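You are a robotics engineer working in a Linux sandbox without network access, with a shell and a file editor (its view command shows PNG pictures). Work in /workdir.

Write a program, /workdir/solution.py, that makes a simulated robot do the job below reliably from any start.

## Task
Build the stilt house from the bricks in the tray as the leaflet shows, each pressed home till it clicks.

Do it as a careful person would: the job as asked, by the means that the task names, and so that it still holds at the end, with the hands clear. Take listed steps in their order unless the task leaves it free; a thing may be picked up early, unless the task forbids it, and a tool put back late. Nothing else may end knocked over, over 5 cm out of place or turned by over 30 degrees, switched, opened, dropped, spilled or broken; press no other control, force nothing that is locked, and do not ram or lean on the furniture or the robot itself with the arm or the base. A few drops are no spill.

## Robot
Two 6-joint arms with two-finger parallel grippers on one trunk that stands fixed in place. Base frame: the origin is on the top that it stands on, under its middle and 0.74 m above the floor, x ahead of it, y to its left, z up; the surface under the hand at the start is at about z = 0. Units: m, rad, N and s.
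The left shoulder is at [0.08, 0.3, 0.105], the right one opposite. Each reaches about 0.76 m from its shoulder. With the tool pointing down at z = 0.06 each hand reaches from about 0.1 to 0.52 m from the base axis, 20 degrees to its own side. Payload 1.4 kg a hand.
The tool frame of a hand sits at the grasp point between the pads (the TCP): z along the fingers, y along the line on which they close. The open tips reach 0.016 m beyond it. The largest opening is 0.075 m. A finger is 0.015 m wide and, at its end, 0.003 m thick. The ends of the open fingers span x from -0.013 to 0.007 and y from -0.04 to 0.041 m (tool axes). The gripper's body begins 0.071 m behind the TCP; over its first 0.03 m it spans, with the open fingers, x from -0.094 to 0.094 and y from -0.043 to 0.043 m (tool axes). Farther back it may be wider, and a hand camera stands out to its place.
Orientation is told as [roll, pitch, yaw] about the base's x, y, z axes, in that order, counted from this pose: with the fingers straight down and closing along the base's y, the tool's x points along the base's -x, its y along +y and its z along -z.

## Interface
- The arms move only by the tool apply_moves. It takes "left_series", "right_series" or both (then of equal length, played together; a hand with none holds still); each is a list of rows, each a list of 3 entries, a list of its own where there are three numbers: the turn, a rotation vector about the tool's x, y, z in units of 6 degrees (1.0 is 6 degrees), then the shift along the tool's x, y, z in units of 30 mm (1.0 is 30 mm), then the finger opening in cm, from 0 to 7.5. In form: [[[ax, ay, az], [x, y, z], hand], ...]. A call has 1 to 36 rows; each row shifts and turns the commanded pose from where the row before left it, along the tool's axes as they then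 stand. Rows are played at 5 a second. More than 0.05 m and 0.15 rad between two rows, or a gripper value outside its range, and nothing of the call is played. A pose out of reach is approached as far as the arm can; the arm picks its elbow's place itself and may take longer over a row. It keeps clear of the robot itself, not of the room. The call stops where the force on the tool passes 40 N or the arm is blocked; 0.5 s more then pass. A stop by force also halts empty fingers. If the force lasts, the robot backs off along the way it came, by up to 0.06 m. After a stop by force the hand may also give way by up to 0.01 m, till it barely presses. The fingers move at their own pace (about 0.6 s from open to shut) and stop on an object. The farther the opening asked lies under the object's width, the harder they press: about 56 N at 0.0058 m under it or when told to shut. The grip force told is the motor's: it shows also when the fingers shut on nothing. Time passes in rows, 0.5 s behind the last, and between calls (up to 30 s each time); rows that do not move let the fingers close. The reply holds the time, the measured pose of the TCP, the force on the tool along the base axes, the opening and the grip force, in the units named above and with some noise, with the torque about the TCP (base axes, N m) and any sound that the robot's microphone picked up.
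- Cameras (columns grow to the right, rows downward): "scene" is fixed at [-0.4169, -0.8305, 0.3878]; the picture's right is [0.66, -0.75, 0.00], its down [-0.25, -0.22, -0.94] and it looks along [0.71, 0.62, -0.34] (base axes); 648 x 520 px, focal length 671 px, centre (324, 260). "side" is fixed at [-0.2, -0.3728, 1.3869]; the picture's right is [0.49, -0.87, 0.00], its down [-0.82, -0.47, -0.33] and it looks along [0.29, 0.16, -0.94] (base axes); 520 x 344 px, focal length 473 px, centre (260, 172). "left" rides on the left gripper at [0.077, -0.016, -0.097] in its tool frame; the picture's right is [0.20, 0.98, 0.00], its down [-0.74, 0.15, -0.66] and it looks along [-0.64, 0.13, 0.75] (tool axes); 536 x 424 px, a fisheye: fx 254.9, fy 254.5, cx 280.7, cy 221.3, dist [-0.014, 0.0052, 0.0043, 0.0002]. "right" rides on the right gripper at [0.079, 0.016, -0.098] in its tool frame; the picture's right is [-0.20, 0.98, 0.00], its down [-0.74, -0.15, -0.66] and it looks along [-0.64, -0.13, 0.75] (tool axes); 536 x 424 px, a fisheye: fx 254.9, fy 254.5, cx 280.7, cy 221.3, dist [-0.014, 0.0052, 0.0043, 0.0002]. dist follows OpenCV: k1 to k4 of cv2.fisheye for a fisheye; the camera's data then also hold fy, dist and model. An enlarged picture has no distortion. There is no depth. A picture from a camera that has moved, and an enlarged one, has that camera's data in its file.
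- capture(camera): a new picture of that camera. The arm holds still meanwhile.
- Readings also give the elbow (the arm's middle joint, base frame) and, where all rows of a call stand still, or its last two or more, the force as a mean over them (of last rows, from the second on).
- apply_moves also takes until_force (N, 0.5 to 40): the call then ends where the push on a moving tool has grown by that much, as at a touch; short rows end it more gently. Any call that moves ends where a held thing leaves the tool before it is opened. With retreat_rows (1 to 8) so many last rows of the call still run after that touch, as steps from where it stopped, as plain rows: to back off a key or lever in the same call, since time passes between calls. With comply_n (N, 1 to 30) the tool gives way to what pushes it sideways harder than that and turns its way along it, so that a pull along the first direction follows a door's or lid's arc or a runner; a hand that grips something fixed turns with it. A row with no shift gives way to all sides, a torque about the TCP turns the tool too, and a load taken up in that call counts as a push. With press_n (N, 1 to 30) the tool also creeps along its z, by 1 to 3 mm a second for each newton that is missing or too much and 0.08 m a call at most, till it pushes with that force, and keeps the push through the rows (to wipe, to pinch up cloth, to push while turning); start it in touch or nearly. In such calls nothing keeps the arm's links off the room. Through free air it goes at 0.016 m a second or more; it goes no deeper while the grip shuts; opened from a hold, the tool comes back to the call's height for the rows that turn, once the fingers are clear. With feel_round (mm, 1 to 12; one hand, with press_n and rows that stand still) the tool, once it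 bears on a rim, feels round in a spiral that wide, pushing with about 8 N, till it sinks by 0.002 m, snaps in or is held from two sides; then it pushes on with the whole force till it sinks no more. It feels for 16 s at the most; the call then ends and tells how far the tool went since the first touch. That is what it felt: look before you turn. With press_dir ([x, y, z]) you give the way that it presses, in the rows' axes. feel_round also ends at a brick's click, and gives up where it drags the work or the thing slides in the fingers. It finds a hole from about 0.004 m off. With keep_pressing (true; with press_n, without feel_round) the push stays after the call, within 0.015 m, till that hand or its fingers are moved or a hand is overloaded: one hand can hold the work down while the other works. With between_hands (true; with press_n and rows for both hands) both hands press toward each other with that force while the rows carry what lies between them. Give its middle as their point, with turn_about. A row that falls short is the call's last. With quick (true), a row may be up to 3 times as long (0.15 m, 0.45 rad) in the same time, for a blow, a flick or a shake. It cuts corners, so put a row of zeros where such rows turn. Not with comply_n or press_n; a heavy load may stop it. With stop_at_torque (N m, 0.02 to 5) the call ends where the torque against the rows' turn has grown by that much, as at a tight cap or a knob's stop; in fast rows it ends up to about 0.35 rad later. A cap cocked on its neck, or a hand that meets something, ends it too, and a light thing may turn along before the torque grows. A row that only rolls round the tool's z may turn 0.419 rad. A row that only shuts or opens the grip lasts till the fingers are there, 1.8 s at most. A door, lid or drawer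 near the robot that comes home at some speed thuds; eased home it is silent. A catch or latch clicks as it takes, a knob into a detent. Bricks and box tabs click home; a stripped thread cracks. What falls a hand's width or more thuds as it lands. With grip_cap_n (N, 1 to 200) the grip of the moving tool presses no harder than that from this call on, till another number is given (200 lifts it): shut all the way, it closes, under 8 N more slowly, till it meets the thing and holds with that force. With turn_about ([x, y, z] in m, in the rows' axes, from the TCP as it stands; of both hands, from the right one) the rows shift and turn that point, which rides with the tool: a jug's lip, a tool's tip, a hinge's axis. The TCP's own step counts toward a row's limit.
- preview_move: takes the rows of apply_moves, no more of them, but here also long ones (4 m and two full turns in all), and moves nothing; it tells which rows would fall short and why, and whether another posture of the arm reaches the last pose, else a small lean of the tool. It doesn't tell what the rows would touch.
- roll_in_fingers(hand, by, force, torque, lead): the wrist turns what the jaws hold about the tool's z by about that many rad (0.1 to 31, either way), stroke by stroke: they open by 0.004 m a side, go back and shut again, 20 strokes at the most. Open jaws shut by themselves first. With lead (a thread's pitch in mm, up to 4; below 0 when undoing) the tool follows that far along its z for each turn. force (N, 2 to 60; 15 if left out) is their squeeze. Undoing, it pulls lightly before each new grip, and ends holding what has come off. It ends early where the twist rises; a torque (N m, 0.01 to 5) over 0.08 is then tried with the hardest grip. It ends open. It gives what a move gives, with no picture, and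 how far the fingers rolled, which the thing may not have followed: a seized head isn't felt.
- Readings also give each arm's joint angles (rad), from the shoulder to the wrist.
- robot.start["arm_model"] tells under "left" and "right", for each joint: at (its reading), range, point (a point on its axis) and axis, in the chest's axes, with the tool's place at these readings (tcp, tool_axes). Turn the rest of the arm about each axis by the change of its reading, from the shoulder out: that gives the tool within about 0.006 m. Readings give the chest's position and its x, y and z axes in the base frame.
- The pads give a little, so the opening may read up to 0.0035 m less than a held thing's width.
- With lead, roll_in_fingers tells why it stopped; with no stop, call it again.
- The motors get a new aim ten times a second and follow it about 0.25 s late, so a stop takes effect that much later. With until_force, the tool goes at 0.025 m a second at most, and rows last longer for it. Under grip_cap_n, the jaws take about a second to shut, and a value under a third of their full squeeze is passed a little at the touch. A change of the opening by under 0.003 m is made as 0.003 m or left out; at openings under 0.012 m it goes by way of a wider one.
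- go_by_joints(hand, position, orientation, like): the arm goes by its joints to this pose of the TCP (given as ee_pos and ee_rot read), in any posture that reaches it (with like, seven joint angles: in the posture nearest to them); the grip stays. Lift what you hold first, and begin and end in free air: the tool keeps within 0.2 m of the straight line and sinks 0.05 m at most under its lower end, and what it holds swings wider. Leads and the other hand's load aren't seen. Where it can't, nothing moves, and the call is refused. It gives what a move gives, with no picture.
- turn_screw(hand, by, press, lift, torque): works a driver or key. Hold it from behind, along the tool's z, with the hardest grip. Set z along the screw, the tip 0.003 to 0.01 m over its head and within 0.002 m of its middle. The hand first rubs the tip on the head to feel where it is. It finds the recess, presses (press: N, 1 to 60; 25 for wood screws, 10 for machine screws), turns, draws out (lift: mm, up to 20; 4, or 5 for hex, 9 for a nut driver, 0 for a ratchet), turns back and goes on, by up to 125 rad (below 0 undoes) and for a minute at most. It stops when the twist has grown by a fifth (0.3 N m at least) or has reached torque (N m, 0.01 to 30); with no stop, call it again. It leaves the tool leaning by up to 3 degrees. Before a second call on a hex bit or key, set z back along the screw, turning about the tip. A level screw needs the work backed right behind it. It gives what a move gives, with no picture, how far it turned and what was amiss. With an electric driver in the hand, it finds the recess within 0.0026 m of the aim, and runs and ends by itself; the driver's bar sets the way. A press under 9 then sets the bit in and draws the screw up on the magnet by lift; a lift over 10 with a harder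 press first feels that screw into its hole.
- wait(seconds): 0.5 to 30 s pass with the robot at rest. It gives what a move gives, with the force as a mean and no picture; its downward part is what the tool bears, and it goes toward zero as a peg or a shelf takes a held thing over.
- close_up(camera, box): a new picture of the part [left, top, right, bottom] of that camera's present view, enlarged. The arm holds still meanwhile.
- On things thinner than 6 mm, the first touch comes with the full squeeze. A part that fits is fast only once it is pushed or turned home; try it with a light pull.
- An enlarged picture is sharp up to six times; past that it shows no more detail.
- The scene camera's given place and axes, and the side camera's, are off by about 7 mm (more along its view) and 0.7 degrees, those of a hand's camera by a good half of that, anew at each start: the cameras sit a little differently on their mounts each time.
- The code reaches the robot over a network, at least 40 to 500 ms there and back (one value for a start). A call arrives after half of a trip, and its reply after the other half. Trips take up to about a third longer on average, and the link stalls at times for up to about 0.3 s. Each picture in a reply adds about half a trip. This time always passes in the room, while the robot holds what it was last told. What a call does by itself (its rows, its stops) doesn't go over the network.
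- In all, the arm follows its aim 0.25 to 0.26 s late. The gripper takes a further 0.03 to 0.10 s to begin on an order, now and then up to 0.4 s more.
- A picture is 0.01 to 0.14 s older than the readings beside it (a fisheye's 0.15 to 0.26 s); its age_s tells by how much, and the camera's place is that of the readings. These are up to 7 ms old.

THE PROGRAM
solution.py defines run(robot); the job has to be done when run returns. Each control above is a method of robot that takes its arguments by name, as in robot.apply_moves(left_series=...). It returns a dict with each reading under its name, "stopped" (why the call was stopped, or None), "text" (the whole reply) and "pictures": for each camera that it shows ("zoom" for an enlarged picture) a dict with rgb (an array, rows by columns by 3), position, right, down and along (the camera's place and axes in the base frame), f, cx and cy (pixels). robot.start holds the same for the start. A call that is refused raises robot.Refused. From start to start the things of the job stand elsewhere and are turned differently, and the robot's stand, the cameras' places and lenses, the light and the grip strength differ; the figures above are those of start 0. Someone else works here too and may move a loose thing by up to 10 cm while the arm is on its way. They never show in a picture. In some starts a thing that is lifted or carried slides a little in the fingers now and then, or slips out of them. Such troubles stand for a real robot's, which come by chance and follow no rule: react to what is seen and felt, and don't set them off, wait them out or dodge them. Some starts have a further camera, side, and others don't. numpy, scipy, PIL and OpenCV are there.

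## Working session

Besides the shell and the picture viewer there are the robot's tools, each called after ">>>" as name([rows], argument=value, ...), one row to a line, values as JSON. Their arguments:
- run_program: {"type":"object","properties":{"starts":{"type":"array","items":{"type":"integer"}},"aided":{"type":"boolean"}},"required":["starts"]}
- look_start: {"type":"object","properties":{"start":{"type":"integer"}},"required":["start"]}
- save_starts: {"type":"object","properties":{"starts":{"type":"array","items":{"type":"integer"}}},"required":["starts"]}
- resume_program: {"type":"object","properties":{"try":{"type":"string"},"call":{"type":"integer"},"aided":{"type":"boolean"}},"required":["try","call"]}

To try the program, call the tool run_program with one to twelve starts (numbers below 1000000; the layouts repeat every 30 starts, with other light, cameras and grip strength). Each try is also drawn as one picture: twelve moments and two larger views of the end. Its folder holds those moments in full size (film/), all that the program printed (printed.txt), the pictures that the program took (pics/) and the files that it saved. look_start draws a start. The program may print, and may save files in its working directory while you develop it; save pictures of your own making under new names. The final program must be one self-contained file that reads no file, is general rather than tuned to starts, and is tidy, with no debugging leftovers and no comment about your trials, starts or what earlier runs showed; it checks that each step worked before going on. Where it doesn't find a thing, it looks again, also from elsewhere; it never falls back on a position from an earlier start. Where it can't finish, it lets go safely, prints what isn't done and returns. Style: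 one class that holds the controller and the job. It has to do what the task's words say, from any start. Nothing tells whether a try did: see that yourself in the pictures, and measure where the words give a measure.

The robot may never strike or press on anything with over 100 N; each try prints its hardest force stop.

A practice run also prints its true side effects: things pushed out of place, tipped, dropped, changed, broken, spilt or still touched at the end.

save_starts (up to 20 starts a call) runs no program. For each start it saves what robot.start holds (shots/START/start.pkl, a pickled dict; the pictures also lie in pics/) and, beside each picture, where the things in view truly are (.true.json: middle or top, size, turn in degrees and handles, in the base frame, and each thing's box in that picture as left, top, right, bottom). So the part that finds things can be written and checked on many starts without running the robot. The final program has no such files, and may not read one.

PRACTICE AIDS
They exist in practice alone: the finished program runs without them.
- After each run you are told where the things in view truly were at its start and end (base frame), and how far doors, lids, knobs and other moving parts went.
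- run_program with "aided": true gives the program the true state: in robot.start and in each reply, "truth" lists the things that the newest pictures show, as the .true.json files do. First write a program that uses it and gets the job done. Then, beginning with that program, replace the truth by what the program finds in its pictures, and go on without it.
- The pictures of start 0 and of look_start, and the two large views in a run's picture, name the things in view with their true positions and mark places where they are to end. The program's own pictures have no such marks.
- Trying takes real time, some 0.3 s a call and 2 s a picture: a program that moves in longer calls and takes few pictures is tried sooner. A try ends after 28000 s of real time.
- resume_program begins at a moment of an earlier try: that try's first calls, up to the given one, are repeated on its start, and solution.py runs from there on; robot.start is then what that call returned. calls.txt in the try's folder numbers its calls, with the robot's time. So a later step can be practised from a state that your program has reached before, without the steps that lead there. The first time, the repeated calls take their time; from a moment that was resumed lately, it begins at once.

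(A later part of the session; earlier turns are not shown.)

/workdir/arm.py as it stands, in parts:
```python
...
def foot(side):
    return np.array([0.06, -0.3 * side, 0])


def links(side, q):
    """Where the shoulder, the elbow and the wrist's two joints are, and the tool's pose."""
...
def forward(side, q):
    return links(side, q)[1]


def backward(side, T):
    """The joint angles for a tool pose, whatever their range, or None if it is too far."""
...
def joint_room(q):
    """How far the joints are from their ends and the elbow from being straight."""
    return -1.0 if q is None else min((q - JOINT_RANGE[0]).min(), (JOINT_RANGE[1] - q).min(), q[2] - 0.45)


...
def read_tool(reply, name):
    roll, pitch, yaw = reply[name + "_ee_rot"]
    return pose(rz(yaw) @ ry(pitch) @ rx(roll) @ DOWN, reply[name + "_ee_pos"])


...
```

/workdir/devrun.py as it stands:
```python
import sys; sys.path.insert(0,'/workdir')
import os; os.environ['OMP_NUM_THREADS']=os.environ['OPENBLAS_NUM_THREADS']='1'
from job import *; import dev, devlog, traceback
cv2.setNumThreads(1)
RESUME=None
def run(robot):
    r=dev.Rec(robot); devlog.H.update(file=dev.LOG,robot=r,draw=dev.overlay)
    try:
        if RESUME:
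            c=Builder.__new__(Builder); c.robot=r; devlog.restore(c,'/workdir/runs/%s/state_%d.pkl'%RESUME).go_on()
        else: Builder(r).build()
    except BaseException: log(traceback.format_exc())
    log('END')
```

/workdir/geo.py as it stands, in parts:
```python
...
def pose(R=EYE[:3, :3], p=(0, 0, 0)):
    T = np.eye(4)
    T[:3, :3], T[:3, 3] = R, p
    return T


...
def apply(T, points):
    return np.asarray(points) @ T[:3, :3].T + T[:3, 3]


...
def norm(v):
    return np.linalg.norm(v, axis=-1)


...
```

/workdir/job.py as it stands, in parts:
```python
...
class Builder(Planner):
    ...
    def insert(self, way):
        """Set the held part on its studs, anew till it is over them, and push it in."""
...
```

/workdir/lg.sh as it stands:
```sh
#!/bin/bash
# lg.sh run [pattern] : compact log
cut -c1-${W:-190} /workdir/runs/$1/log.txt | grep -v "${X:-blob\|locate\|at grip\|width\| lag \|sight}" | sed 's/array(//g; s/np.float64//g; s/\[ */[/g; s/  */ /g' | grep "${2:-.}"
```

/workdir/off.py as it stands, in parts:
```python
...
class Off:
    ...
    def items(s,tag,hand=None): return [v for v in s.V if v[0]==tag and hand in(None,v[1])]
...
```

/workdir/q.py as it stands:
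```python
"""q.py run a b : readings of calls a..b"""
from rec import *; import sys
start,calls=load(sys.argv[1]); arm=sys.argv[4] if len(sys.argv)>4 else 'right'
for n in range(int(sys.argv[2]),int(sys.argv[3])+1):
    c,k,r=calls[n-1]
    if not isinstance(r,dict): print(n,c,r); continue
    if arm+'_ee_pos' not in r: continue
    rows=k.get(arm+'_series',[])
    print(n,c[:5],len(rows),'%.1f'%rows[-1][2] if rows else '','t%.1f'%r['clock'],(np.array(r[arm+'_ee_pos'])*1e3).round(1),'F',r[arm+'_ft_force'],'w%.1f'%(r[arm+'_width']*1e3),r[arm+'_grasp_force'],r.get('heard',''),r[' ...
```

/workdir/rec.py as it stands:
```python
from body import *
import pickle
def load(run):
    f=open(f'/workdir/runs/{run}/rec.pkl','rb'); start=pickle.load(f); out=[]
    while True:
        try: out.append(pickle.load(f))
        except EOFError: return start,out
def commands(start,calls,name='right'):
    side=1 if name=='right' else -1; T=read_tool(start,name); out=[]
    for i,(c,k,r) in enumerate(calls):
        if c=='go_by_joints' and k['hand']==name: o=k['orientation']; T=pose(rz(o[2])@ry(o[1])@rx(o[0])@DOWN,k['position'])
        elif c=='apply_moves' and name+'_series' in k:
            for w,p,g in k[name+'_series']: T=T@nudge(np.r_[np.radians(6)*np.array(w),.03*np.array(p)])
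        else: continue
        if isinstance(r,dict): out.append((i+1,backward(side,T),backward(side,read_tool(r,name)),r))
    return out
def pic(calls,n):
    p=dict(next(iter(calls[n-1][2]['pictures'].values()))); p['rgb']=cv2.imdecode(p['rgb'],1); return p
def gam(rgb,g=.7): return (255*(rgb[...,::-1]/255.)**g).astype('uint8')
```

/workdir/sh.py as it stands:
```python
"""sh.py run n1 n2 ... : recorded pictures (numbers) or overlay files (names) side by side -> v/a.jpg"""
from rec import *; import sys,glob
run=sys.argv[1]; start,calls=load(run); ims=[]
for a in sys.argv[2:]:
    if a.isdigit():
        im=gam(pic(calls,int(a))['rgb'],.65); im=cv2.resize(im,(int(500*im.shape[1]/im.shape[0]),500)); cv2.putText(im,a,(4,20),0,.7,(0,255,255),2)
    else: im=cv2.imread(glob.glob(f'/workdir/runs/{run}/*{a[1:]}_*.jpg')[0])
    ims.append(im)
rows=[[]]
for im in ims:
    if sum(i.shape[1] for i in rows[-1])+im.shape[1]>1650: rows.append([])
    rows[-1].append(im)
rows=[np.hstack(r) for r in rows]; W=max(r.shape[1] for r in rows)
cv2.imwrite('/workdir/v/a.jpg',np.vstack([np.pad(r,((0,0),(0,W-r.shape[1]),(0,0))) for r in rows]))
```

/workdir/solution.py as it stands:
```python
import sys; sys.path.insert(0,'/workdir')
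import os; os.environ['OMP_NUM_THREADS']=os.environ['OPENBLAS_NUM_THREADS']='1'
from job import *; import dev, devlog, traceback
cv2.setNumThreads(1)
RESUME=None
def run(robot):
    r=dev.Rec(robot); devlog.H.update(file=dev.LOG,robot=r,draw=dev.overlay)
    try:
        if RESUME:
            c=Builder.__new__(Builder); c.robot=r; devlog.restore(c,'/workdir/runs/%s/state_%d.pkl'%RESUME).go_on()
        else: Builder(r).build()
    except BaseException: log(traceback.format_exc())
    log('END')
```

View /workdir/v/a.jpg

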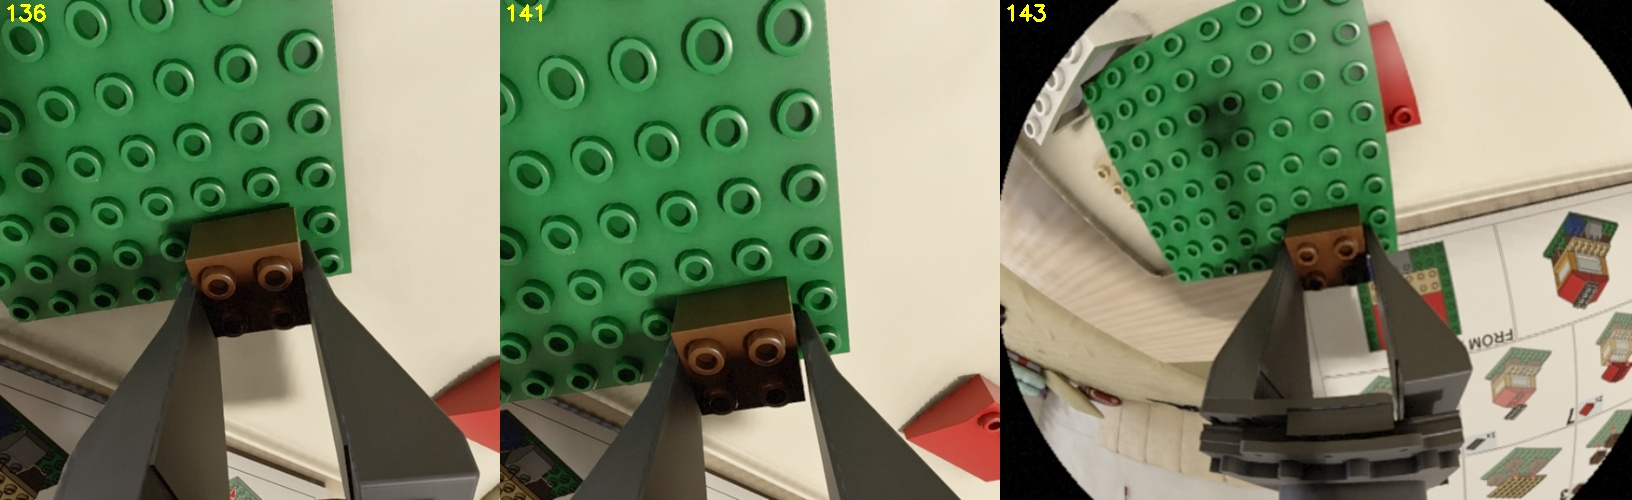

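```bash
cd /workdir && for s in 100 101 102 103 104 105; do echo == $s; X=blob W=150 ./lg.sh 017_start$s "at grip\|SET brown\|PLAN brown" | head -14; done; cat > q2.py <<'E'
from rec import *; import sys
for run in sys.argv[1:]:
    start,calls=load(run); last=None
    for n,(c,k,r) in enumerate(calls,1):
        if c=='apply_moves' and isinstance(r,dict) and 'right_series' in k:
            g=k['right_series'][-1][2]
            if last is not None and last==0 and g>0 and lastw>0.01: print(run[-3:],n,'asked %.1f got %.1f from %.1f  dt %.1f'%(g*10,r['right_width']*1e3,lastw*1e3,r['clock']-lastt))
            last,lastw,lastt=g,r['right_width'],r['clock']
E
python3 q2.py 017_start100 017_start101 017_start102 017_start103 017_start104 017_start105
```

```text
== 100
 116 148 14 PLAN brown ('brown', 'right', 'direct', [224.39, -311. ]), (2.1), 'lean 0')
 123 160 14 at grip [-1.71 -7.49 -0.92 -0.95 1.11 -0.24]
 146 189 15 SET brown ['click'] 0.0002826368665581856
 146 189 15 PLAN brown ('brown', 'right', 'direct', [279.53, -498.69]), (2.6), 'lean 14')
 153 200 15 at grip [-1.56 -3.87 0.85 -1.51 0.13 -1.14]
 177 231 17 SET brown ['click'] -4.3972332039995954e-05
 177 231 17 PLAN brown ('brown', 'right', 'direct', [427.91, -379.86]), (2.6), 'lean 14')
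 184 242 17 at grip [-2.32 -1.26 0.96 -0.22 -0.89 -0.28]
 201 264 18 SET brown ['click'] 0.0005272821346821218
 201 264 18 PLAN brown ('brown', 'right', 'direct', [408.98, 31.27]), (2.7), 'lean 14')
 208 273 18 at grip [0.97 4.47 -2.6 0.75 -0.63 1.11]
 228 298 19 SET brown ['click'] 0.00041207112709050996
 235 308 20 at grip [-0.72 5.63 0.56 -0.38 0.59 0.8 ]
 263 345 22 at grip [3.67 -7.39 -2.84 -2. -1.34 0.78]
== 101
 117 155 14 PLAN brown ('brown', 'right', 'direct', [219.31, -375.54]), (2.2), 'lean 0')
 124 166 14 at grip [-0.08 -4.2 2.11 -1.49 -0.08 -1.42]
 126 169 14 at grip [2.91 -7.08 -1.87 -0.66 0.87 0.6 ]
 161 214 16 SET brown ['click'] 9.758159134297222e-05
 161 214 16 PLAN brown ('brown', 'right', 'direct', [285.12, -469. ]), (2.2), 'lean 0')
 168 224 16 at grip [0.9 -1.51 -3.16 0.91 0.41 -0.48]
 189 251 17 SET brown ['click'] 0.00015752456110271207
 189 251 17 PLAN brown ('brown', 'right', 'direct', [418.68, -427.87]), (2.3), 'lean 0')
 196 261 18 at grip [3.59 3.71 2.2 1.28 0.17 1.37]
 198 265 18 at grip [-0.48 0.94 1.35 -0.39 0.75 0.37]
 219 292 19 SET brown ['click'] 0.0006989887730425963
 219 292 19 PLAN brown ('brown', 'left', [272.75, 137.71]), [368.71, 235.13]), (1.9), 'lean 0')
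 227 308 19 at grip [2.96 0.03 -3.51 -0.43 -0.66 0.29]
 235 324 20 PLAN brown ('brown', 'right', 'direct', [272.75, 137.71]), (2.5), 'lean 0')
== 102
 116 136 13 PLAN brown ('brown', 'right', 'direct', [240.9 , -512.61]), (2.2), 'lean 0')
 123 146 14 at grip [-0.72 -2.98 -2.79 0.01 0.55 -0.27]
 152 180 15 SET brown ['click'] -0.00033337042599397744
 152 180 15 PLAN brown ('brown', 'right', 'direct', [375.44, 40.28]), (2.5), 'lean 0')
 159 190 16 at grip [12.92 -6.83 -2.89 -0.4 -2.95 -2.6 ]
 161 194 16 at grip [-2.52 -0.9 4.43 1.04 -1.08 -2.76]
 163 197 16 at grip [6.27 0.07 2.3 1.15 -0.35 -2.17]
 180 224 16 SET brown ['click'] 1.0
 180 224 17 PLAN brown ('brown', 'right', 'direct', [432.13, -583.3 ]), (2.8), 'lean 0')
 205 255 25 PLAN brown False
 254 301 35 PLAN brown ('brown', 'right', [390.08, -4.13]), [404.34, 2.84]), (3.2), 'lean 148')
 275 335 41 PLAN brown ('brown', 'right', [374.13, -574.85]), [370.12, -626.52]), (3.9), 'lean 148')
 303 376 49 PLAN brown ('brown', 'right', 'direct', [263.07, -529.43]), (2.1), 'lean 0')
 310 387 50 at grip [3.2 -2.97 -7.77 -0.52 -0.55 9.4 ]
== 103
 117 135 15 PLAN brown ('brown', 'right', 'direct', [309.51, -271.3 ]), (2.1), 'lean 0')
 124 145 15 at grip [0.69 0.15 -1.56 -0.11 -1.08 -0.48]
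 141 170 16 SET brown ['click'] 1.0
 141 170 17 PLAN brown ('brown', 'right', 'direct', [429.41, -309.67]), (2.5), 'lean 14')
 159 195 23 PLAN brown ('brown', 'right', 'direct', [288.71, 78.78]), (2.5), 'lean 14')
 166 205 23 at grip [0.82 4.69 3.72 1.45 1.35 3.39]
 168 208 23 at grip [-2.43 -0.09 -3.23 -0.78 0.2 0.4 ]
 192 242 29 PLAN brown ('brown', 'right', 'direct', [307.06, -271.85]), (2.2), 'lean 0')
 199 252 30 at grip [-0.51 -1.63 -0.24 -0.23 -0.81 -1.2 ]
 201 255 30 at grip [0.23 -7.51 2.69 0.11 0.49 -0.46]
 224 288 35 PLAN brown ('brown', 'right', 'direct', [307.06, -291.85]), (2.2), 'lean 0')
 231 297 35 at grip [0.85 1.74 2. -0.13 -0.04 -0.91]
 254 331 41 PLAN brown ('brown', 'right', 'direct', [307.06, -271.85]), (2.2), 'lean 0')
 261 340 41 at grip [-1.45 -2.1 -3.48 -0.91 -0.2 -0.73]
== 104
 116 165 15 PLAN brown ('brown', 'right', 'direct', [312.97, -479.21]), (2.1), 'lean 0')
 123 178 16 at grip [1.51 1.03 4.83 -0.37 0.27 0.01]
 154 220 17 SET brown ['click'] 5.774623047476342e-05
 154 220 17 PLAN brown ('brown', 'right', 'direct', [254.45, -387.38]), (2.2), 'lean 0')
 162 231 18 at grip [1.31 -4.84 -0.31 -0.66 0.69 -0.63]
 179 254 19 SET brown ['click'] -6.57294729287574e-05
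 179 254 19 PLAN brown ('brown', 'right', 'direct', [418.17, -523.31]), (2.3), 'lean 0')
 186 266 19 at grip [-1.23 2.2 4.73 -0.72 -1.11 1.12]
 212 302 20 SET brown ['click'] 0.0005546958327133592
 212 302 20 PLAN brown ('brown', 'right', 'direct', [393.86, 68.56]), (2.7), 'lean 14')
 219 313 21 at grip [4.78 -6.53 -1.21 -2.4 -1.28 -3.37]
 221 317 21 at grip [-0.73 -3.85 -3.18 -0.24 -0.17 -0.64]
 259 367 23 SET brown ['click'] 0.0005150905674899467
 266 380 23 at grip [8.47 4.16 -1.11 1.65 -1.74 1.62]
== 105
 115 141 14 PLAN brown ('brown', 'right', 'direct', [273.7 , -321.38]), (2.1), 'lean 0')
 122 152 14 at grip [0.77 -2.28 2.8 -0.72 -0.17 -0.55]
 142 176 15 SET brown ['click'] -0.0003854637492852579
 142 176 15 PLAN brown ('brown', 'right', 'direct', [254.1 , 19.67]), (2.4), 'lean 0')
 149 184 16 at grip [-0.54 1.6 -1.45 -0.49 0.43 -1.42]
 151 187 16 at grip [-2.7 -1.21 -1.43 0. 0.42 0.09]
 177 218 17 SET brown ['click'] -0.0001400485392063222
 177 218 17 PLAN brown ('brown', 'right', 'direct', [276.01, -473.13]), (2.2), 'lean 0')
 184 228 17 at grip [-2.17 -0.83 0.33 0.02 0.46 0.66]
 243 293 20 SET brown ['click'] 0.00027808248799629856
 243 293 21 PLAN brown ('brown', 'right', 'direct', [202.19, -367.34]), (2.2), 'lean 0')
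 250 302 21 at grip [-4.22 -2.44 -1.68 -0.32 0.38 -1.16]
 270 332 22 SET brown ['click'] 0.0001275561005801614
 279 342 23 at grip [1.51 3.79 1.73 -0.42 -0.23 1.07]
100 144 asked 41.6 got 41.8 from 30.8  dt 1.3
100 175 asked 41.6 got 41.6 from 30.8  dt 1.3
100 199 asked 41.6 got 41.6 from 30.6  dt 1.3
100 226 asked 41.6 got 41.6 from 30.6  dt 1.3
100 254 asked 57.6 got 57.8 from 46.7  dt 1.3
100 270 asked 61.6 got 61.6 from 46.5  dt 1.3
100 313 asked 44.6 got 45.0 from 40.1  dt 1.3
100 345 asked 25.6 got 25.5 from 14.4  dt 1.3
100 387 asked 25.6 got 25.5 from 14.4  dt 1.1
100 418 asked 25.6 got 25.6 from 14.6  dt 1.3
100 461 asked 25.6 got 25.6 from 14.6  dt 1.3
100 501 asked 73.6 got 73.9 from 62.9  dt 1.3
100 529 asked 73.6 got 73.7 from 62.7  dt 1.3
100 555 asked 41.6 got 41.8 from 30.8  dt 1.1
100 580 asked 41.6 got 41.6 from 30.8  dt 1.3
100 610 asked 41.6 got 41.6 from 30.6  dt 1.3
101 159 asked 41.6 got 41.6 from 30.6  dt 1.3
101 187 asked 41.6 got 41.8 from 30.8  dt 1.3
101 217 asked 41.6 got 41.6 from 30.6  dt 1.3
101 283 asked 41.6 got 32.6 from 31.0  dt 5.9
101 317 asked 61.6 got 31.9 from 31.0  dt 9.7
101 348 asked 61.6 got 32.3 from 30.8  dt 7.6
101 379 asked 61.6 got 61.8 from 30.8  dt 8.8
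101 486 asked 61.6 got 61.4 from 46.6  dt 1.3
102 150 asked 41.6 got 41.6 from 30.8  dt 1.2
102 178 asked 41.6 got 32.9 from 30.8  dt 5.8
102 255 asked 45.6 got 45.8 from 30.8  dt 8.3
102 332 asked 45.6 got 45.8 from 30.8  dt 1.2
102 369 asked 45.6 got 45.8 from 30.8  dt 2.4
102 423 asked 41.6 got 33.6 from 30.8  dt 5.8
102 479 asked 41.6 got 33.9 from 30.8  dt 4.3
102 494 asked 45.6 got 45.8 from 30.8  dt 4.2
102 507 asked 45.6 got 45.8 from 30.8  dt 1.4
103 139 asked 41.6 got 33.9 from 30.7  dt 5.8
103 160 asked 45.6 got 45.8 from 30.7  dt 4.1
103 186 asked 45.6 got 45.8 from 30.7  dt 1.1
103 219 asked 45.6 got 45.8 from 30.7  dt 1.2
103 249 asked 45.6 got 45.8 from 30.7  dt 1.1
103 279 asked 45.6 got 45.8 from 30.7  dt 1.2
103 309 asked 45.6 got 45.8 from 30.7  dt 1.2
103 339 asked 45.6 got 45.8 from 30.7  dt 1.2
103 369 asked 45.6 got 45.8 from 30.7  dt 1.2
103 399 asked 45.6 got 45.8 from 30.7  dt 1.1
103 429 asked 45.6 got 45.8 from 30.7  dt 1.2
103 459 asked 45.6 got 45.8 from 30.7  dt 1.2
103 489 asked 45.6 got 45.8 from 30.7  dt 1.2
103 520 asked 45.6 got 45.8 from 30.7  dt 1.2
104 152 asked 41.6 got 41.6 from 30.6  dt 1.2
104 177 asked 41.6 got 41.6 from 30.6  dt 1.4
104 210 asked 41.6 got 41.6 from 30.6  dt 1.4
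104 257 asked 41.6 got 41.6 from 30.6  dt 1.4
104 290 asked 57.6 got 57.7 from 46.7  dt 1.4
104 339 asked 44.6 got 45.1 from 40.0  dt 1.5
104 411 asked 25.6 got 25.5 from 14.5  dt 1.4
104 441 asked 25.6 got 25.5 from 14.5  dt 1.4
104 494 asked 25.6 got 25.8 from 14.7  dt 1.4
104 638 asked 25.6 got 25.5 from 14.5  dt 1.3
104 679 asked 73.6 got 73.6 from 62.6  dt 1.7
104 724 asked 73.6 got 73.6 from 62.8  dt 1.3
104 757 asked 41.6 got 41.9 from 30.8  dt 1.2
104 787 asked 45.6 got 45.5 from 30.6  dt 1.4
104 828 asked 45.6 got 45.5 from 30.6  dt 1.4
104 867 asked 45.6 got 45.5 from 30.6  dt 1.4
104 918 asked 45.6 got 45.5 from 30.6  dt 2.9
104 956 asked 45.6 got 45.8 from 30.6  dt 2.7
105 140 asked 41.6 got 41.8 from 30.9  dt 1.2
105 175 asked 41.6 got 41.8 from 30.9  dt 1.2
105 241 asked 41.6 got 41.8 from 30.6  dt 1.2
105 268 asked 41.6 got 33.7 from 30.9  dt 5.8
105 296 asked 57.6 got 57.8 from 46.6  dt 1.3
105 356 asked 61.6 got 61.5 from 46.6  dt 1.3
105 383 asked 44.6 got 44.5 from 40.5  dt 1.2
105 410 asked 25.6 got 25.5 from 14.6  dt 1.3
105 448 asked 25.6 got 25.5 from 14.6  dt 1.2
105 484 asked 25.6 got 25.8 from 14.6  dt 1.2
105 527 asked 25.6 got 25.8 from 15.0  dt 1.2
105 557 asked 73.6 got 73.8 from 62.9  dt 1.2
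105 595 asked 73.6 got 73.8 from 62.9  dt 1.4
105 640 asked 41.6 got 41.8 from 30.9  dt 1.2
105 686 asked 45.6 got 45.6 from 30.6  dt 1.3
105 727 asked 45.6 got 45.6 from 30.6  dt 1.2
105 770 asked 45.6 got 45.6 from 30.6  dt 1.2
105 816 asked 45.6 got 45.6 from 30.6  dt 1.2
105 869 asked 45.6 got 45.6 from 30.6  dt 1.3
105 916 asked 45.6 got 45.6 from 30.6  dt 1.2
105 971 asked 45.6 got 45.6 from 30.6  dt 1.2
105 1059 asked 45.6 got 45.6 from 30.6  dt 1.3
105 1143 asked 45.6 got 45.6 from 30.6  dt 1.2
105 1207 asked 45.6 got 45.6 from 30.6  dt 1.2
```

```bash
cd /workdir && W=200 ./lg.sh 017_start104 | awk '$1>=757 && $1<=800'; python3 q.py 017_start104 766 780; W=200 ./lg.sh 017_start105 | awk '$1>=640 && $1<=690';  python3 q.py 017_start105 655 675
```

```text
 759 1085 53 inspect 0.52 0.54 [0.82 5.73 1.44 -0.3 0.02 -0.76] house [0.25 -0.01 -1.21 -0.63]
 759 1085 53 SET black ['click'] -0.0007636689582558448
 759 1085 53 STEP 14
 759 1085 53 PLAN grey ('grey', 'right', 'direct', [253.32, -325.68]), (4.2), 'lean 27')
 770 1108 54 measure 0.46 0.50 off [-2.7 -5.3 -24.09 9.01 0.98 48.24] slid [13.39 0.33 -0. -0.6 ] house [7.91 -1.56 -1.23 -1.73]
 773 1112 54 measure 0.49 0.48 off [0.47 -7.02 4.66 0.21 -1.36 8.15] slid [32.67 0.43 0.27 -0.86] house [-4.44 1.51 -0.49 0.43]
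 776 1116 54 measure 0.49 0.48 off [-1.62 -2.67 -0.76 -0.31 0.76 4.21] slid [28.37 0.4 0.31 -0.78] house [0.32 -0.15 0.11 -0.11]
 777 1118 54 TROUBLE the right arm was stopped None None
 782 1123 59 house 0.55 [0.82 -1.32 2.52 0.89 1.19 0.21]
 784 1131 59 held 0.58 [0.14 23.23 -1.65 -0.49 0.04 0.25]
 792 1144 59 PLAN grey ('grey', 'right', 'direct', [352.14, -307.52]), (3.8), 'lean 27')
766 apply 7 4.6 t1098.3 [ 253.7 -319.3   24.4] F [-0.8, 1.4, 2.0] w45.8 0.0   
767 apply 2 0.0 t1099.7 [ 253.6 -319.3   24.3] F [-0.3, 0.8, 3.1] w30.6 59.3   
768 apply 6 0.0 t1101.8 [ 252.2 -319.4   82.8] F [-0.7, 2.1, -2.9] w30.6 58.7   
769 apply 27 0.0 t1108.1 [ 252.5 -207.4   80.8] F [0.0, -0.3, 2.0] w30.6 59.2   
771 apply 3 0.0 t1110.0 [ 254.2 -204.5   62.4] F [1.2, -1.1, 2.2] w30.6 58.5   
772 apply 7 0.0 t1112.2 [ 258.8 -201.7   40.4] F [-0.1, 2.3, 1.9] w30.6 58.9   
774 apply 3 0.0 t1114.2 [ 254.9 -205.8   59.9] F [0.8, -0.6, -3.2] w30.6 59.0   
775 apply 7 0.0 t1116.4 [ 260.3 -203.4   36.5] F [-0.7, 0.2, 8.0] w30.6 58.4   
777 apply 4 0.0 t1118.0 [ 259.7 -203.9   36.1] F [0.6, 1.1, 10.6] w30.6 58.5   [('right hand out of reach, approached as far as the arm can', "row 2 (row 2: the arm would meet the robot's body; short by 0.005 m and 0.017 rad)")]
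778 go_by 0  t1119.1 [ 260.3 -203.2   36.6] F [-0.8, 0.1, 0.7] w30.6 58.3   
779 apply 6 0.0 t1121.1 [ 260.1 -205.    80.3] F [-0.4, 1.1, -3.3] w30.6 58.3   
780 apply 5 0.0 t1122.9 [ 273.2 -209.1  123.3] F [-2.2, 0.1, -1.9] w30.6 59.3   
 642 826 53 inspect 0.44 0.47 [0.4 8.4 1.57 -0.46 0.08 -1.05] house [6.79 -0.24 -0.03 0.68]
 642 826 53 SET black ['click'] -0.0010473892206322721
 642 826 53 STEP 14
 642 826 53 PLAN grey ('grey', 'right', 'direct', [210.91, -317.34]), (4.2), 'lean 27')
 655 849 53 measure 0.42 0.46 off [1.62 -0.63 -19.31 10.55 0.38 47.98] slid [34.53 0.09 -0.36 -1.15] house [3.17 0.31 -0.49 -0.78]
 658 852 54 measure 0.44 0.44 off [0.35 -45.7 -4.57 2.28 0.62 10.44] slid [47.08 0.5 0.15 -2.73] house [-1.51 -0.17 -0.12 0.12]
 661 856 54 measure 0.43 0.44 off [4.68 -10.75 2.32 1.7 0.23 4.93] slid [51.39 0.33 0.12 -2.51] house [1.02 -0.1 -0.04 -0.08]
 664 860 54 measure 0.44 0.44 off [4.82 -9.08 1.65 1.09 0.01 5.36] slid [50. 0.34 0.15 -2.58] house [-0.06 0.29 0.12 -0.15]
 667 863 54 measure 0.44 0.44 off [1.21 -5.89 -1.22 1.6 0.87 5.3 ] slid [55.32 0.34 0.13 -2.59] house [2.53 -0.16 0.21 -0. ]
 670 867 54 measure 0.44 0.45 off [1.59 -2.66 2.03 0.85 -0.02 5.28] slid [51.56 0.23 0.09 -2.35] house [-0.47 -0.1 0.21 0.28]
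 671 868 54 push 6 None [-1.7, -0.5, 12.9] [-0.04, 0.03, 0.01] tilt [-0.86 8.42 -3.4 1.05 0.14 -3.05]
 672 868 54 measure 0.46 0.41 off [-0.46 -5.09 4.92 1.47 0. 5.71] slid [51.56 0.29 0.12 -2.5 ] house [0.19 0.14 -0.92 -2.64]
 673 870 54 TROUBLE the right arm was stopped None None
 678 874 59 house 0.17 [2.19 7.47 -1571.8 8.52 -9.75 16.85]
 681 882 64 house 0.47 [4.35 0.06 3.61 0.81 1.7 2.54]
 683 892 64 held 0.48 [-0.29 25.49 3.98 -0.92 -0.52 0.02]
656 apply 3 0.0 t850.4 [ 258.  -226.3   57.2] F [-0.5, 1.0, 1.1] w30.6 53.0   
657 apply 7 0.0 t852.4 [ 263.9 -225.9   35.9] F [0.9, -0.8, 1.7] w30.6 53.3   
659 apply 3 0.0 t854.0 [ 261.1 -226.7   49.8] F [1.3, 2.0, 0.1] w30.6 52.8   
660 apply 7 0.0 t856.0 [ 263.8 -225.5   29.6] F [-2.6, -1.7, 9.0] w30.6 53.0   
662 apply 3 0.0 t857.6 [ 260.9 -225.5   50.3] F [-0.7, 0.5, -2.7] w30.6 52.6   
663 apply 7 0.0 t859.6 [ 264.7 -225.3   30. ] F [-1.2, -0.4, 9.6] w30.6 53.1   
665 apply 3 0.0 t861.1 [ 261.  -225.4   50. ] F [-0.6, 1.1, -2.0] w30.6 52.6   
666 apply 7 0.0 t863.2 [ 264.6 -225.9   29.7] F [-2.0, -2.8, 10.2] w30.6 52.2   
668 apply 3 0.0 t864.7 [ 261.2 -226.4   50.7] F [-0.2, -0.3, -2.2] w30.6 53.0   
669 apply 7 0.0 t866.7 [ 264.8 -225.2   29.9] F [-2.9, -1.1, 9.7] w30.6 53.0   
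671 apply 4 0.0 t868.5 [ 263.5 -225.4   28.2] F [-1.7, -0.5, 12.9] w30.6 52.6   
673 apply 4 0.0 t869.8 [ 263.3 -225.4   27.9] F [-1.3, -2.2, 13.6] w30.6 52.4   [('right hand out of reach, approached as far as the arm can', "row 2 (row 2: the arm would meet the robot's body; short by 0.008 m and 0.035 rad)")]
674 go_by 0  t870.7 [ 264.6 -225.3   29.9] F [-1.3, -0.7, 2.7] w30.6 52.7   
675 apply 6 0.0 t872.5 [ 263.3 -226.3   74.9] F [-0.7, -0.3, -3.1] w30.6 52.6   
```

```bash
cd /workdir && cat > q3.py <<'E'
from rec import *; import sys,glob,os
np.set_printoptions(precision=2,suppress=True,linewidth=200)
for d in sorted(glob.glob('runs/01[4-9]*')):
    run=os.path.basename(d)
    try: start,calls=load(run)
    except Exception as e: continue
    seen=0
    for name,side in (('right',1),('left',-1)):
      for n,cmd,q,r in commands(start,calls,name):
        k=[a for a in r if 'reach' in a]
        if k and seen<3:
            seen+=1
            J,T=links(side,q)
            print(run,n,name,q,r[k[0]][:110]); print('    ',(J*1e3).round().tolist(),(T[:3,3]*1e3).round(),T[:3,2],T[:3,0], 'cmd',cmd)
E
python3 q3.py; python3 sh.py 017_start104 770; ls runs/017_start104 | grep -v jpg; ls runs/017_start104/film
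```

```text
017_start104 777 right [ 0.4  -0.43  2.55  0.55  1.47 -0.12] row 2 (row 2: the arm would meet the robot's body; short by 0.005 m and 0.017 rad)
     [[78.0, -292.0, 105.0], [-24.0, -335.0, 345.0], [198.0, -242.0, 269.0], [230.0, -229.0, 204.0]] [ 260. -204.   36.] [ 0.38  0.27 -0.88] [-0.76 -0.45 -0.47] cmd [ 0.4  -0.4   2.61  0.59  1.48 -0.12]
017_start104 818 right [ 0.39 -0.47  2.58  0.51  1.46 -0.12] row 3 (row 3: the arm would meet the robot's body; short by 0.008 m and 0.035 rad)
     [[78.0, -292.0, 105.0], [-32.0, -338.0, 340.0], [191.0, -246.0, 266.0], [225.0, -232.0, 201.0]] [ 260. -203.   35.] [ 0.41  0.29 -0.86] [-0.75 -0.44 -0.5 ] cmd [ 0.39 -0.44  2.64  0.55  1.47 -0.13]
017_start104 857 right [ 0.4  -0.48  2.59  0.52  1.48 -0.09] row 3 (row 3: the arm would meet the robot's body; short by 0.01 m and 0.035 rad)
     [[78.0, -292.0, 105.0], [-34.0, -340.0, 339.0], [188.0, -245.0, 266.0], [222.0, -231.0, 202.0]] [ 258. -203.   36.] [ 0.42  0.28 -0.86] [-0.75 -0.42 -0.5 ] cmd [ 0.4  -0.45  2.64  0.56  1.49 -0.1 ]
017_start105 673 right [ 0.42 -0.39  2.54  0.56  1.68  0.09] row 2 (row 2: the arm would meet the robot's body; short by 0.008 m and 0.035 rad)
     [[78.0, -292.0, 105.0], [-13.0, -333.0, 349.0], [204.0, -236.0, 264.0], [232.0, -224.0, 197.0]] [ 263. -225.   28.] [ 0.42  0.06 -0.91] [-0.86 -0.28 -0.42] cmd [ 0.41 -0.34  2.61  0.63  1.65  0.1 ]
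017_start105 714 right [ 0.41 -0.37  2.52  0.57  1.68  0.09] row 3 (row 3: the arm would meet the robot's body; short by 0.007 m and 0.035 rad)
     [[78.0, -292.0, 105.0], [-8.0, -330.0, 351.0], [209.0, -235.0, 266.0], [237.0, -223.0, 198.0]] [ 267. -224.   29.] [ 0.41  0.07 -0.91] [-0.87 -0.28 -0.41] cmd [ 0.41 -0.33  2.6   0.62  1.65  0.1 ]
017_start105 757 right [ 0.41 -0.38  2.53  0.56  1.68  0.09] row 2 (row 2: the arm would meet the robot's body; short by 0.007 m and 0.035 rad)
     [[78.0, -292.0, 105.0], [-12.0, -331.0, 350.0], [206.0, -237.0, 265.0], [235.0, -224.0, 198.0]] [ 267. -225.   29.] [ 0.42  0.07 -0.9 ] [-0.86 -0.28 -0.42] cmd [ 0.41 -0.33  2.6   0.63  1.65  0.09]
calls.txt
film
film.png
log.txt
pics
printed.txt
rec.pkl
solution.py
state_116.pkl
state_154.pkl
state_179.pkl
state_212.pkl
state_259.pkl
state_292.pkl
state_341.pkl
state_413.pkl
state_443.pkl
state_496.pkl
state_640.pkl
state_689.pkl
state_726.pkl
state_759.pkl
00_0s.png
01_48s.png
02_105s.png
03_171s.png
04_262s.png
05_400s.png
06_555s.png
07_723s.png
08_892s.png
09_1096s.png
10_1350s.png
11_1607s.png
```

```bash
cd /workdir && cat > exp5.py <<'E'
import sys; sys.path.insert(0,'/workdir')
from job import *; import pickle
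def run(robot):
    rng=np.random.default_rng(1); out=[]
    for name,side,count in (('right',1,900),('left',-1,200)):
        T0=read_tool(robot.start,name); n=0
        while n<count:
            b=rng.uniform(-1.6,2.0)*side; r=rng.uniform(0.08,0.3); z=rng.uniform(-0.02,0.2)
            R=rz(b)@ry(-np.radians(rng.uniform(-30,45)))@rx(rng.normal(0,.25))@rz(rng.uniform(-2,2))@DOWN
            T=pose(R,foot(side)+rz(b)@(r,0,z)); q=backward(side,T)
            if joint_room(q)<0.03: continue
            n+=1
            g=gap(T0,T); rows=[[(g[:3]/np.radians(6)).tolist(),(g[3:]/.03).tolist(),4.0]]
            try: rep=robot.preview_move(**{name+'_series':rows})
            except robot.Refused as e: rep={'text':'REFUSED '+str(e)}
            out.append((side,q,{k:v for k,v in rep.items() if k!='pictures'}))
    pickle.dump(out,open('prev.pkl','wb'))
E
cp exp5.py solution.py
```

```text
(no output)
```

>>> run_program(starts=[0])

```text
start 0: the program ran to its end; ended at 78 s after 1100 calls; force stops 0; side effects: none; picture: runs/018_start0/film.png
truly, at the start (base frame, m): green base plate middle [0.324, -0.205, 0.009], turned 77.0 degrees; brown two-by-two brick middle [0.226, -0.62, 0.012], turned 90.0 degrees; brown two-by-two brick middle [0.189, -0.429, 0.016], turned -92.0 degrees; brown two-by-two brick middle [0.252, -0.016, 0.016], turned 84.0 degrees; brown two-by-two brick middle [0.252, -0.554, 0.016], turned -5.0 degrees; beige three-by-six building plate middle [0.317, -0.492, 0.009], turned 92.0 degrees; beige three-by-six building plate middle [0.353, 0.087, 0.009], turned 78.0 degrees; white one-by-four window frame middle [0.203, 0.049, 0.025], turned 159.0 degrees; white one-by-four window frame middle [0.205, -0.365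, 0.025], turned -104.0 degrees; yellow one-by-four window frame middle [0.259, 0.198, 0.021], turned -50.0 degrees; yellow one-by-four window frame middle [0.387, -0.014, 0.025], turned 72.0 degrees; red three-by-four sloped brick middle [0.318, -0.387, 0.016], turned -177.0 degrees; red three-by-four sloped brick middle [0.318, -0.038, 0.016], turned 3.0 degrees; black two-by-four building plate middle [0.081, -0.537, 0.005], turned -162.0 degrees; grey two-by-two sloped brick middle [0.377, -0.525, 0.016], turned 14.0 degrees; blue two-by-two brick middle [0.233, 0.12, 0.016], turned 104.0 degrees
truly, at the end (base frame, m): green base plate middle [0.324, -0.205, 0.009], turned 77.0 degrees; brown two-by-two brick middle [0.226, -0.62, 0.012], turned 90.0 degrees; brown two-by-two brick middle [0.189, -0.429, 0.016], turned -92.0 degrees; brown two-by-two brick middle [0.252, -0.016, 0.016], turned 84.0 degrees; brown two-by-two brick middle [0.252, -0.554, 0.016], turned -5.0 degrees; beige three-by-six building plate middle [0.317, -0.492, 0.009], turned 92.0 degrees; beige three-by-six building plate middle [0.353, 0.087, 0.009], turned 78.0 degrees; white one-by-four window frame middle [0.203, 0.049, 0.025], turned 159.0 degrees; white one-by-four window frame middle [0.205, -0.365, 0.025], turned -104.0 degrees; yellow one-by-four window frame middle [0.259, 0.198, 0.021], turned -50.0 degrees; yellow one-by-four window frame middle [0.387, -0.014, 0.025], turned 72.0 degrees; red three-by-four sloped brick middle [0.318, -0.387, 0.016], turned -177.0 degrees; red three-by-four sloped brick middle [0.318, -0.038, 0.016], turned 3.0 degrees; black two-by-four building plate middle [0.081, -0.537, 0.005], turned -162.0 degrees; grey two-by-two sloped brick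 middle [0.377, -0.525, 0.016], turned 14.0 degrees; blue two-by-two brick middle [0.233, 0.12, 0.016], turned 104.0 degrees
```

```bash
cd /workdir && cp devrun.py solution.py && python3 - <<'E'
import pickle,re,collections
out=pickle.load(open('runs/018_start0/prev.pkl','rb'))
c=collections.Counter(re.sub(r'[-\d.]+','#',r['text'])[:330] for s,q,r in out)
for k,v in c.most_common(14): print(v,k)
print(out[0][2].keys())
E
```

```text
775 every row is in reach
124 right hand would fall short: row # (row #: the arm would meet the robot's body; short by # m and # rad; no clear posture reaches the last pose from here; it does with the tool turned by [#, #, #] rad about the base axes)
94 right hand would fall short: row # (row #: the arm would meet the robot's body; short by # m and # rad; no clear posture reaches the last pose from here)
29 left hand would fall short: row # (row #: the arm would meet the robot's body; short by # m and # rad; no clear posture reaches the last pose from here)
27 left hand would fall short: row # (row #: the arm would meet the robot's body; short by # m and # rad; no clear posture reaches the last pose from here; it does with the tool turned by [#, #, #] rad about the base axes)
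16 right hand would fall short: row # (row #: joint # at its end (# is at the shoulder); short by # m and # rad; another posture of the arm reaches the last pose)
15 right hand would fall short: row # (row #: the arm would meet the robot's body; short by # m and # rad; another posture of the arm reaches the last pose)
9 right hand would fall short: row # (row #: joint # at its end (# is at the shoulder); short by # m and # rad; no clear posture reaches the last pose from here)
4 right hand would fall short: row # (row #: joint # at its end (# is at the shoulder); short by # m and # rad; no clear posture reaches the last pose from here; it does with the tool turned by [#, #, #] rad about the base axes)
4 left hand would fall short: row # (row #: the arm would meet the robot's body; short by # m and # rad; another posture of the arm reaches the last pose)
2 left hand would fall short: row # (row #: joint # at its end (# is at the shoulder); short by # m and # rad; another posture of the arm reaches the last pose)
1 left hand would fall short: row # (row #: joint # at its end (# is at the shoulder); short by # m and # rad; no clear posture reaches the last pose from here)
dict_keys(['stopped', 'text', 'every row is in reach'])
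```

```bash
cd /workdir && cat > t27.py <<'E'
from job import *; import pickle,re
np.set_printoptions(precision=3,suppress=True,linewidth=200)
out=pickle.load(open('runs/018_start0/prev.pkl','rb'))
D=[]
for s,q,r in out:
    t=r['text']
    if 'in reach' in t or 'another posture' in t: y=0
    elif "robot's body" in t: y=1
    else: continue
    D.append((s,q,y))
y=np.array([d[2] for d in D]); Q=np.array([d[1] for d in D]); S=np.array([d[0] for d in D])
# work as the right arm (mirror)
Ts=np.array([forward(1,q) for q in Q]); Js=np.array([links(1,q)[0] for q in Q])
def seg(p,a,b):
    d=b-a; t=np.clip(((p-a)*d).sum(-1)/(d*d).sum(-1),0,1); return norm(p-a-t[...,None]*d)
def P(v): return Ts[:,:3,:3]@np.array(v)+Ts[:,:3,3]
cam=(0.081,0.016,-0.101)
F=foot(1)
pts={'cam':P(cam),'tcp':P((0,0,0)),'back':P((-.094,0,-.06)),'body':P((-.044,0,-.11)),'wrist':Js[:,3],'w0':Js[:,2]}
segs={'foot':(F+0*Js[:,0],F+(0,0,.1)+0*Js[:,0]),'upper':(Js[:,0],Js[:,1]),'pole':(0*Js[:,0],0*Js[:,0]+(0,0,.3)),'fore':(Js[:,1],Js[:,2])}
left=np.ones(len(y),bool)
feats={(a,b):seg(p,*s) for a,p in pts.items() for b,s in segs.items()}
for _ in range(8):
    best=max(feats,key=lambda k:((feats[k]<feats[k][y==0].min())&(y==1)&left).sum())
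    th=feats[best][y==0].min(); hit=(feats[best]<th)&(y==1)&left
    print(best,'%.3f'%th,hit.sum()); left&=~hit
print('unexplained',(left&(y==1)).sum(),'of',y.sum())
for q in ([0.4,-0.4,2.61,0.59,1.48,-0.12],[0.41,-0.34,2.61,0.63,1.65,0.1],[0.4,-0.43,2.55,0.55,1.47,-0.12]):
    J,T=links(1,np.array(q)); print(seg(apply(T,cam),F,F+(0,0,.1)),seg(apply(T,cam),J[0],J[1]))
pickle.dump((Q,S,y),open('prev2.pkl','wb'))
E
python3 t27.py
```

```text
('cam', 'foot') 0.065 59
('back', 'foot') 0.135 39
('cam', 'upper') 0.048 14
('body', 'pole') 0.054 13
('body', 'foot') 0.102 7
('tcp', 'pole') 0.042 4
('w0', 'pole') 0.075 4
('back', 'upper') 0.120 3
unexplained 131 of 274
0.07772845605846895 0.06424372071011816
0.07628677335750571 0.06466475247356805
0.10134480867932834 0.08331806010198574
```

```bash
cd /workdir && cat > t27.py <<'E'
from job import *; import pickle,re
from scipy.optimize import minimize
np.set_printoptions(precision=3,suppress=True,linewidth=200)
out=pickle.load(open('runs/018_start0/prev.pkl','rb'))
D=[]
for s,q,r in out:
    t=r['text']
    if 'in reach' in t: y=0
    elif "robot's body" in t and 'another' not in t: y=1
    else: continue
    D.append((s,q,y))
y=np.array([d[2] for d in D]); Q=np.array([d[1] for d in D]); S=np.array([d[0] for d in D])
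Ts=np.array([forward(1,q) for q in Q]); Js=np.array([links(1,q)[0] for q in Q])
def seg(p,a,b):
    d=b-a; t=np.clip(((p-a)*d).sum(-1)/(d*d).sum(-1),0,1); return norm(p-a-t[...,None]*d)
def P(v): return Ts[:,:3,:3]@np.array(v)+Ts[:,:3,3]
F=foot(1); Z=0*Js[:,0]
segs={'foot':(F+Z,F+(0,0,.1)+Z),'upper':(Js[:,0],Js[:,1]),'pole':(Z,Z+(0,0,.3)),'other':(foot(-1)+Z,foot(-1)+(0,0,.1)+Z)}
grid=[(x,yy,z) for x in np.arange(-.1,.101,.02) for yy in (-.04,-.02,0,.02,.04) for z in np.arange(-.2,.021,.02)]
feats={(tuple(np.round(g,2).tolist()),b):seg(P(g),*s) for g in grid for b,s in segs.items()}
for j in (2,3):
    for b in ('foot','pole'): feats[(j,b)]=seg(Js[:,j],*segs[b])
feats['tableback']=P((-.094,0,-.05))[:,2]; feats['tablecam']=P((.08,.016,-.1))[:,2]; feats['tcpz']=Ts[:,2,3]
left=np.ones(len(y),bool)
for _ in range(10):
    best=max(feats,key=lambda k:((feats[k]<feats[k][y==0].min())&(y==1)&left).sum())
    th=feats[best][y==0].min(); hit=(feats[best]<th)&(y==1)&left
    print(best,'%.3f'%th,hit.sum()); left&=~hit
print('unexplained',(left&(y==1)).sum(),'of',y.sum())
E
python3 t27.py
```

```text
((0.0, 0.02, -0.08), 'foot') 0.102 97
((0.1, 0.02, -0.1), 'foot') 0.068 33
((-0.02, -0.04, -0.08), 'upper') 0.075 27
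((-0.02, -0.02, -0.08), 'pole') 0.077 25
((-0.04, 0.0, -0.0), 'foot') 0.114 13
((0.08, 0.02, -0.04), 'foot') 0.049 9
((0.1, 0.02, -0.16), 'upper') 0.046 7
((-0.06, 0.04, -0.1), 'pole') 0.046 6
((0.0, -0.04, -0.2), 'pole') 0.104 5
((-0.06, -0.02, 0.02), 'foot') 0.109 4
unexplained 48 of 274
```

```bash
cd /workdir && cat >> t27.py <<'E'
print('---- sphere fit')
import itertools
def model(x):
    # hand spheres: body, camera, fingers ; robot capsules
    sp=[(P(x[0:3]),x[3]),(P(x[4:7]),x[7]),(P(x[8:11]),x[11]),(Js[:,3],x[12])]
    caps=[(F+Z,F+(0,0,x[13])+Z,x[14]),(Js[:,0],Js[:,1],0.04),(Z+(x[15],0,0),Z+(x[15],0,x[16]),x[17])]
    return np.array([[seg(p,a,b)-r-R for a,b,R in caps] for p,r in sp]).reshape(-1,len(y))
def loss(x,t):
    d=model(x).min(0); return np.logaddexp(0,np.where(y==1,d,-d)/t).sum()*t/.003
best=None
rng=np.random.default_rng(0)
for k in range(4):
    x=np.array([-.04,0,-.08,.07,.08,.016,-.1,.035,-.02,0,-.02,.04,.05,.1,.05,0,.3,.05])+rng.normal(0,.005,18)
    for t in (.006,.003,.0015): x=minimize(loss,x,args=(t,),method='BFGS',options=dict(maxiter=60)).x
    d=model(x).min(0); print(x,loss(x,.0015),'miss',((d>0)&(y==1)).sum(),d[y==1].max(),'false',((d<0)&(y==0)).sum(),d[y==0].min())
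    print(np.bincount(model(x).argmin(0)[y==1],minlength=12).reshape(4,3).tolist())
E
python3 t27.py | sed -n '/----/,$p'
```

```text
---- sphere fit
[-0.037  0.002 -0.046  0.071  0.084  0.018 -0.11   0.016  0.041 -0.065 -0.048 -0.012 -0.485  0.055  0.075 -0.019  0.096  0.054] 147.56710921789832 miss 28 0.03318235917411437 false 28 -0.02571004253404373
[[105, 18, 46], [38, 44, 3], [17, 3, 0], [0, 0, 0]]
[-0.036 -0.003 -0.041  0.067  0.085  0.018 -0.107  0.014  0.005  0.038 -0.033  0.025  0.047  0.044  0.078 -0.014  0.096  0.053] 143.31565520327854 miss 29 0.030871480081545007 false 27 -0.026965118738375114
[[82, 16, 38], [36, 45, 3], [32, 7, 6], [0, 7, 2]]
[-0.033  0.    -0.04   0.068  0.077  0.02  -0.108  0.02  -0.017  0.004 -0.067  0.053  0.047  0.039  0.078 -0.019  0.087  0.057] 148.41205668885675 miss 28 0.034321294572911665 false 31 -0.022022984562637266
[[100, 23, 43], [33, 52, 3], [7, 3, 1], [0, 7, 2]]
[-0.011 -0.034 -0.04   0.033  0.087  0.017 -0.107  0.012 -0.021  0.027 -0.036  0.043  0.049  0.048  0.08  -0.014  0.399  0.04 ] 177.62266629622536 miss 33 0.0274645543713338 false 32 -0.03826650730463214
[[62, 10, 7], [42, 43, 3], [53, 8, 24], [0, 9, 13]]
```

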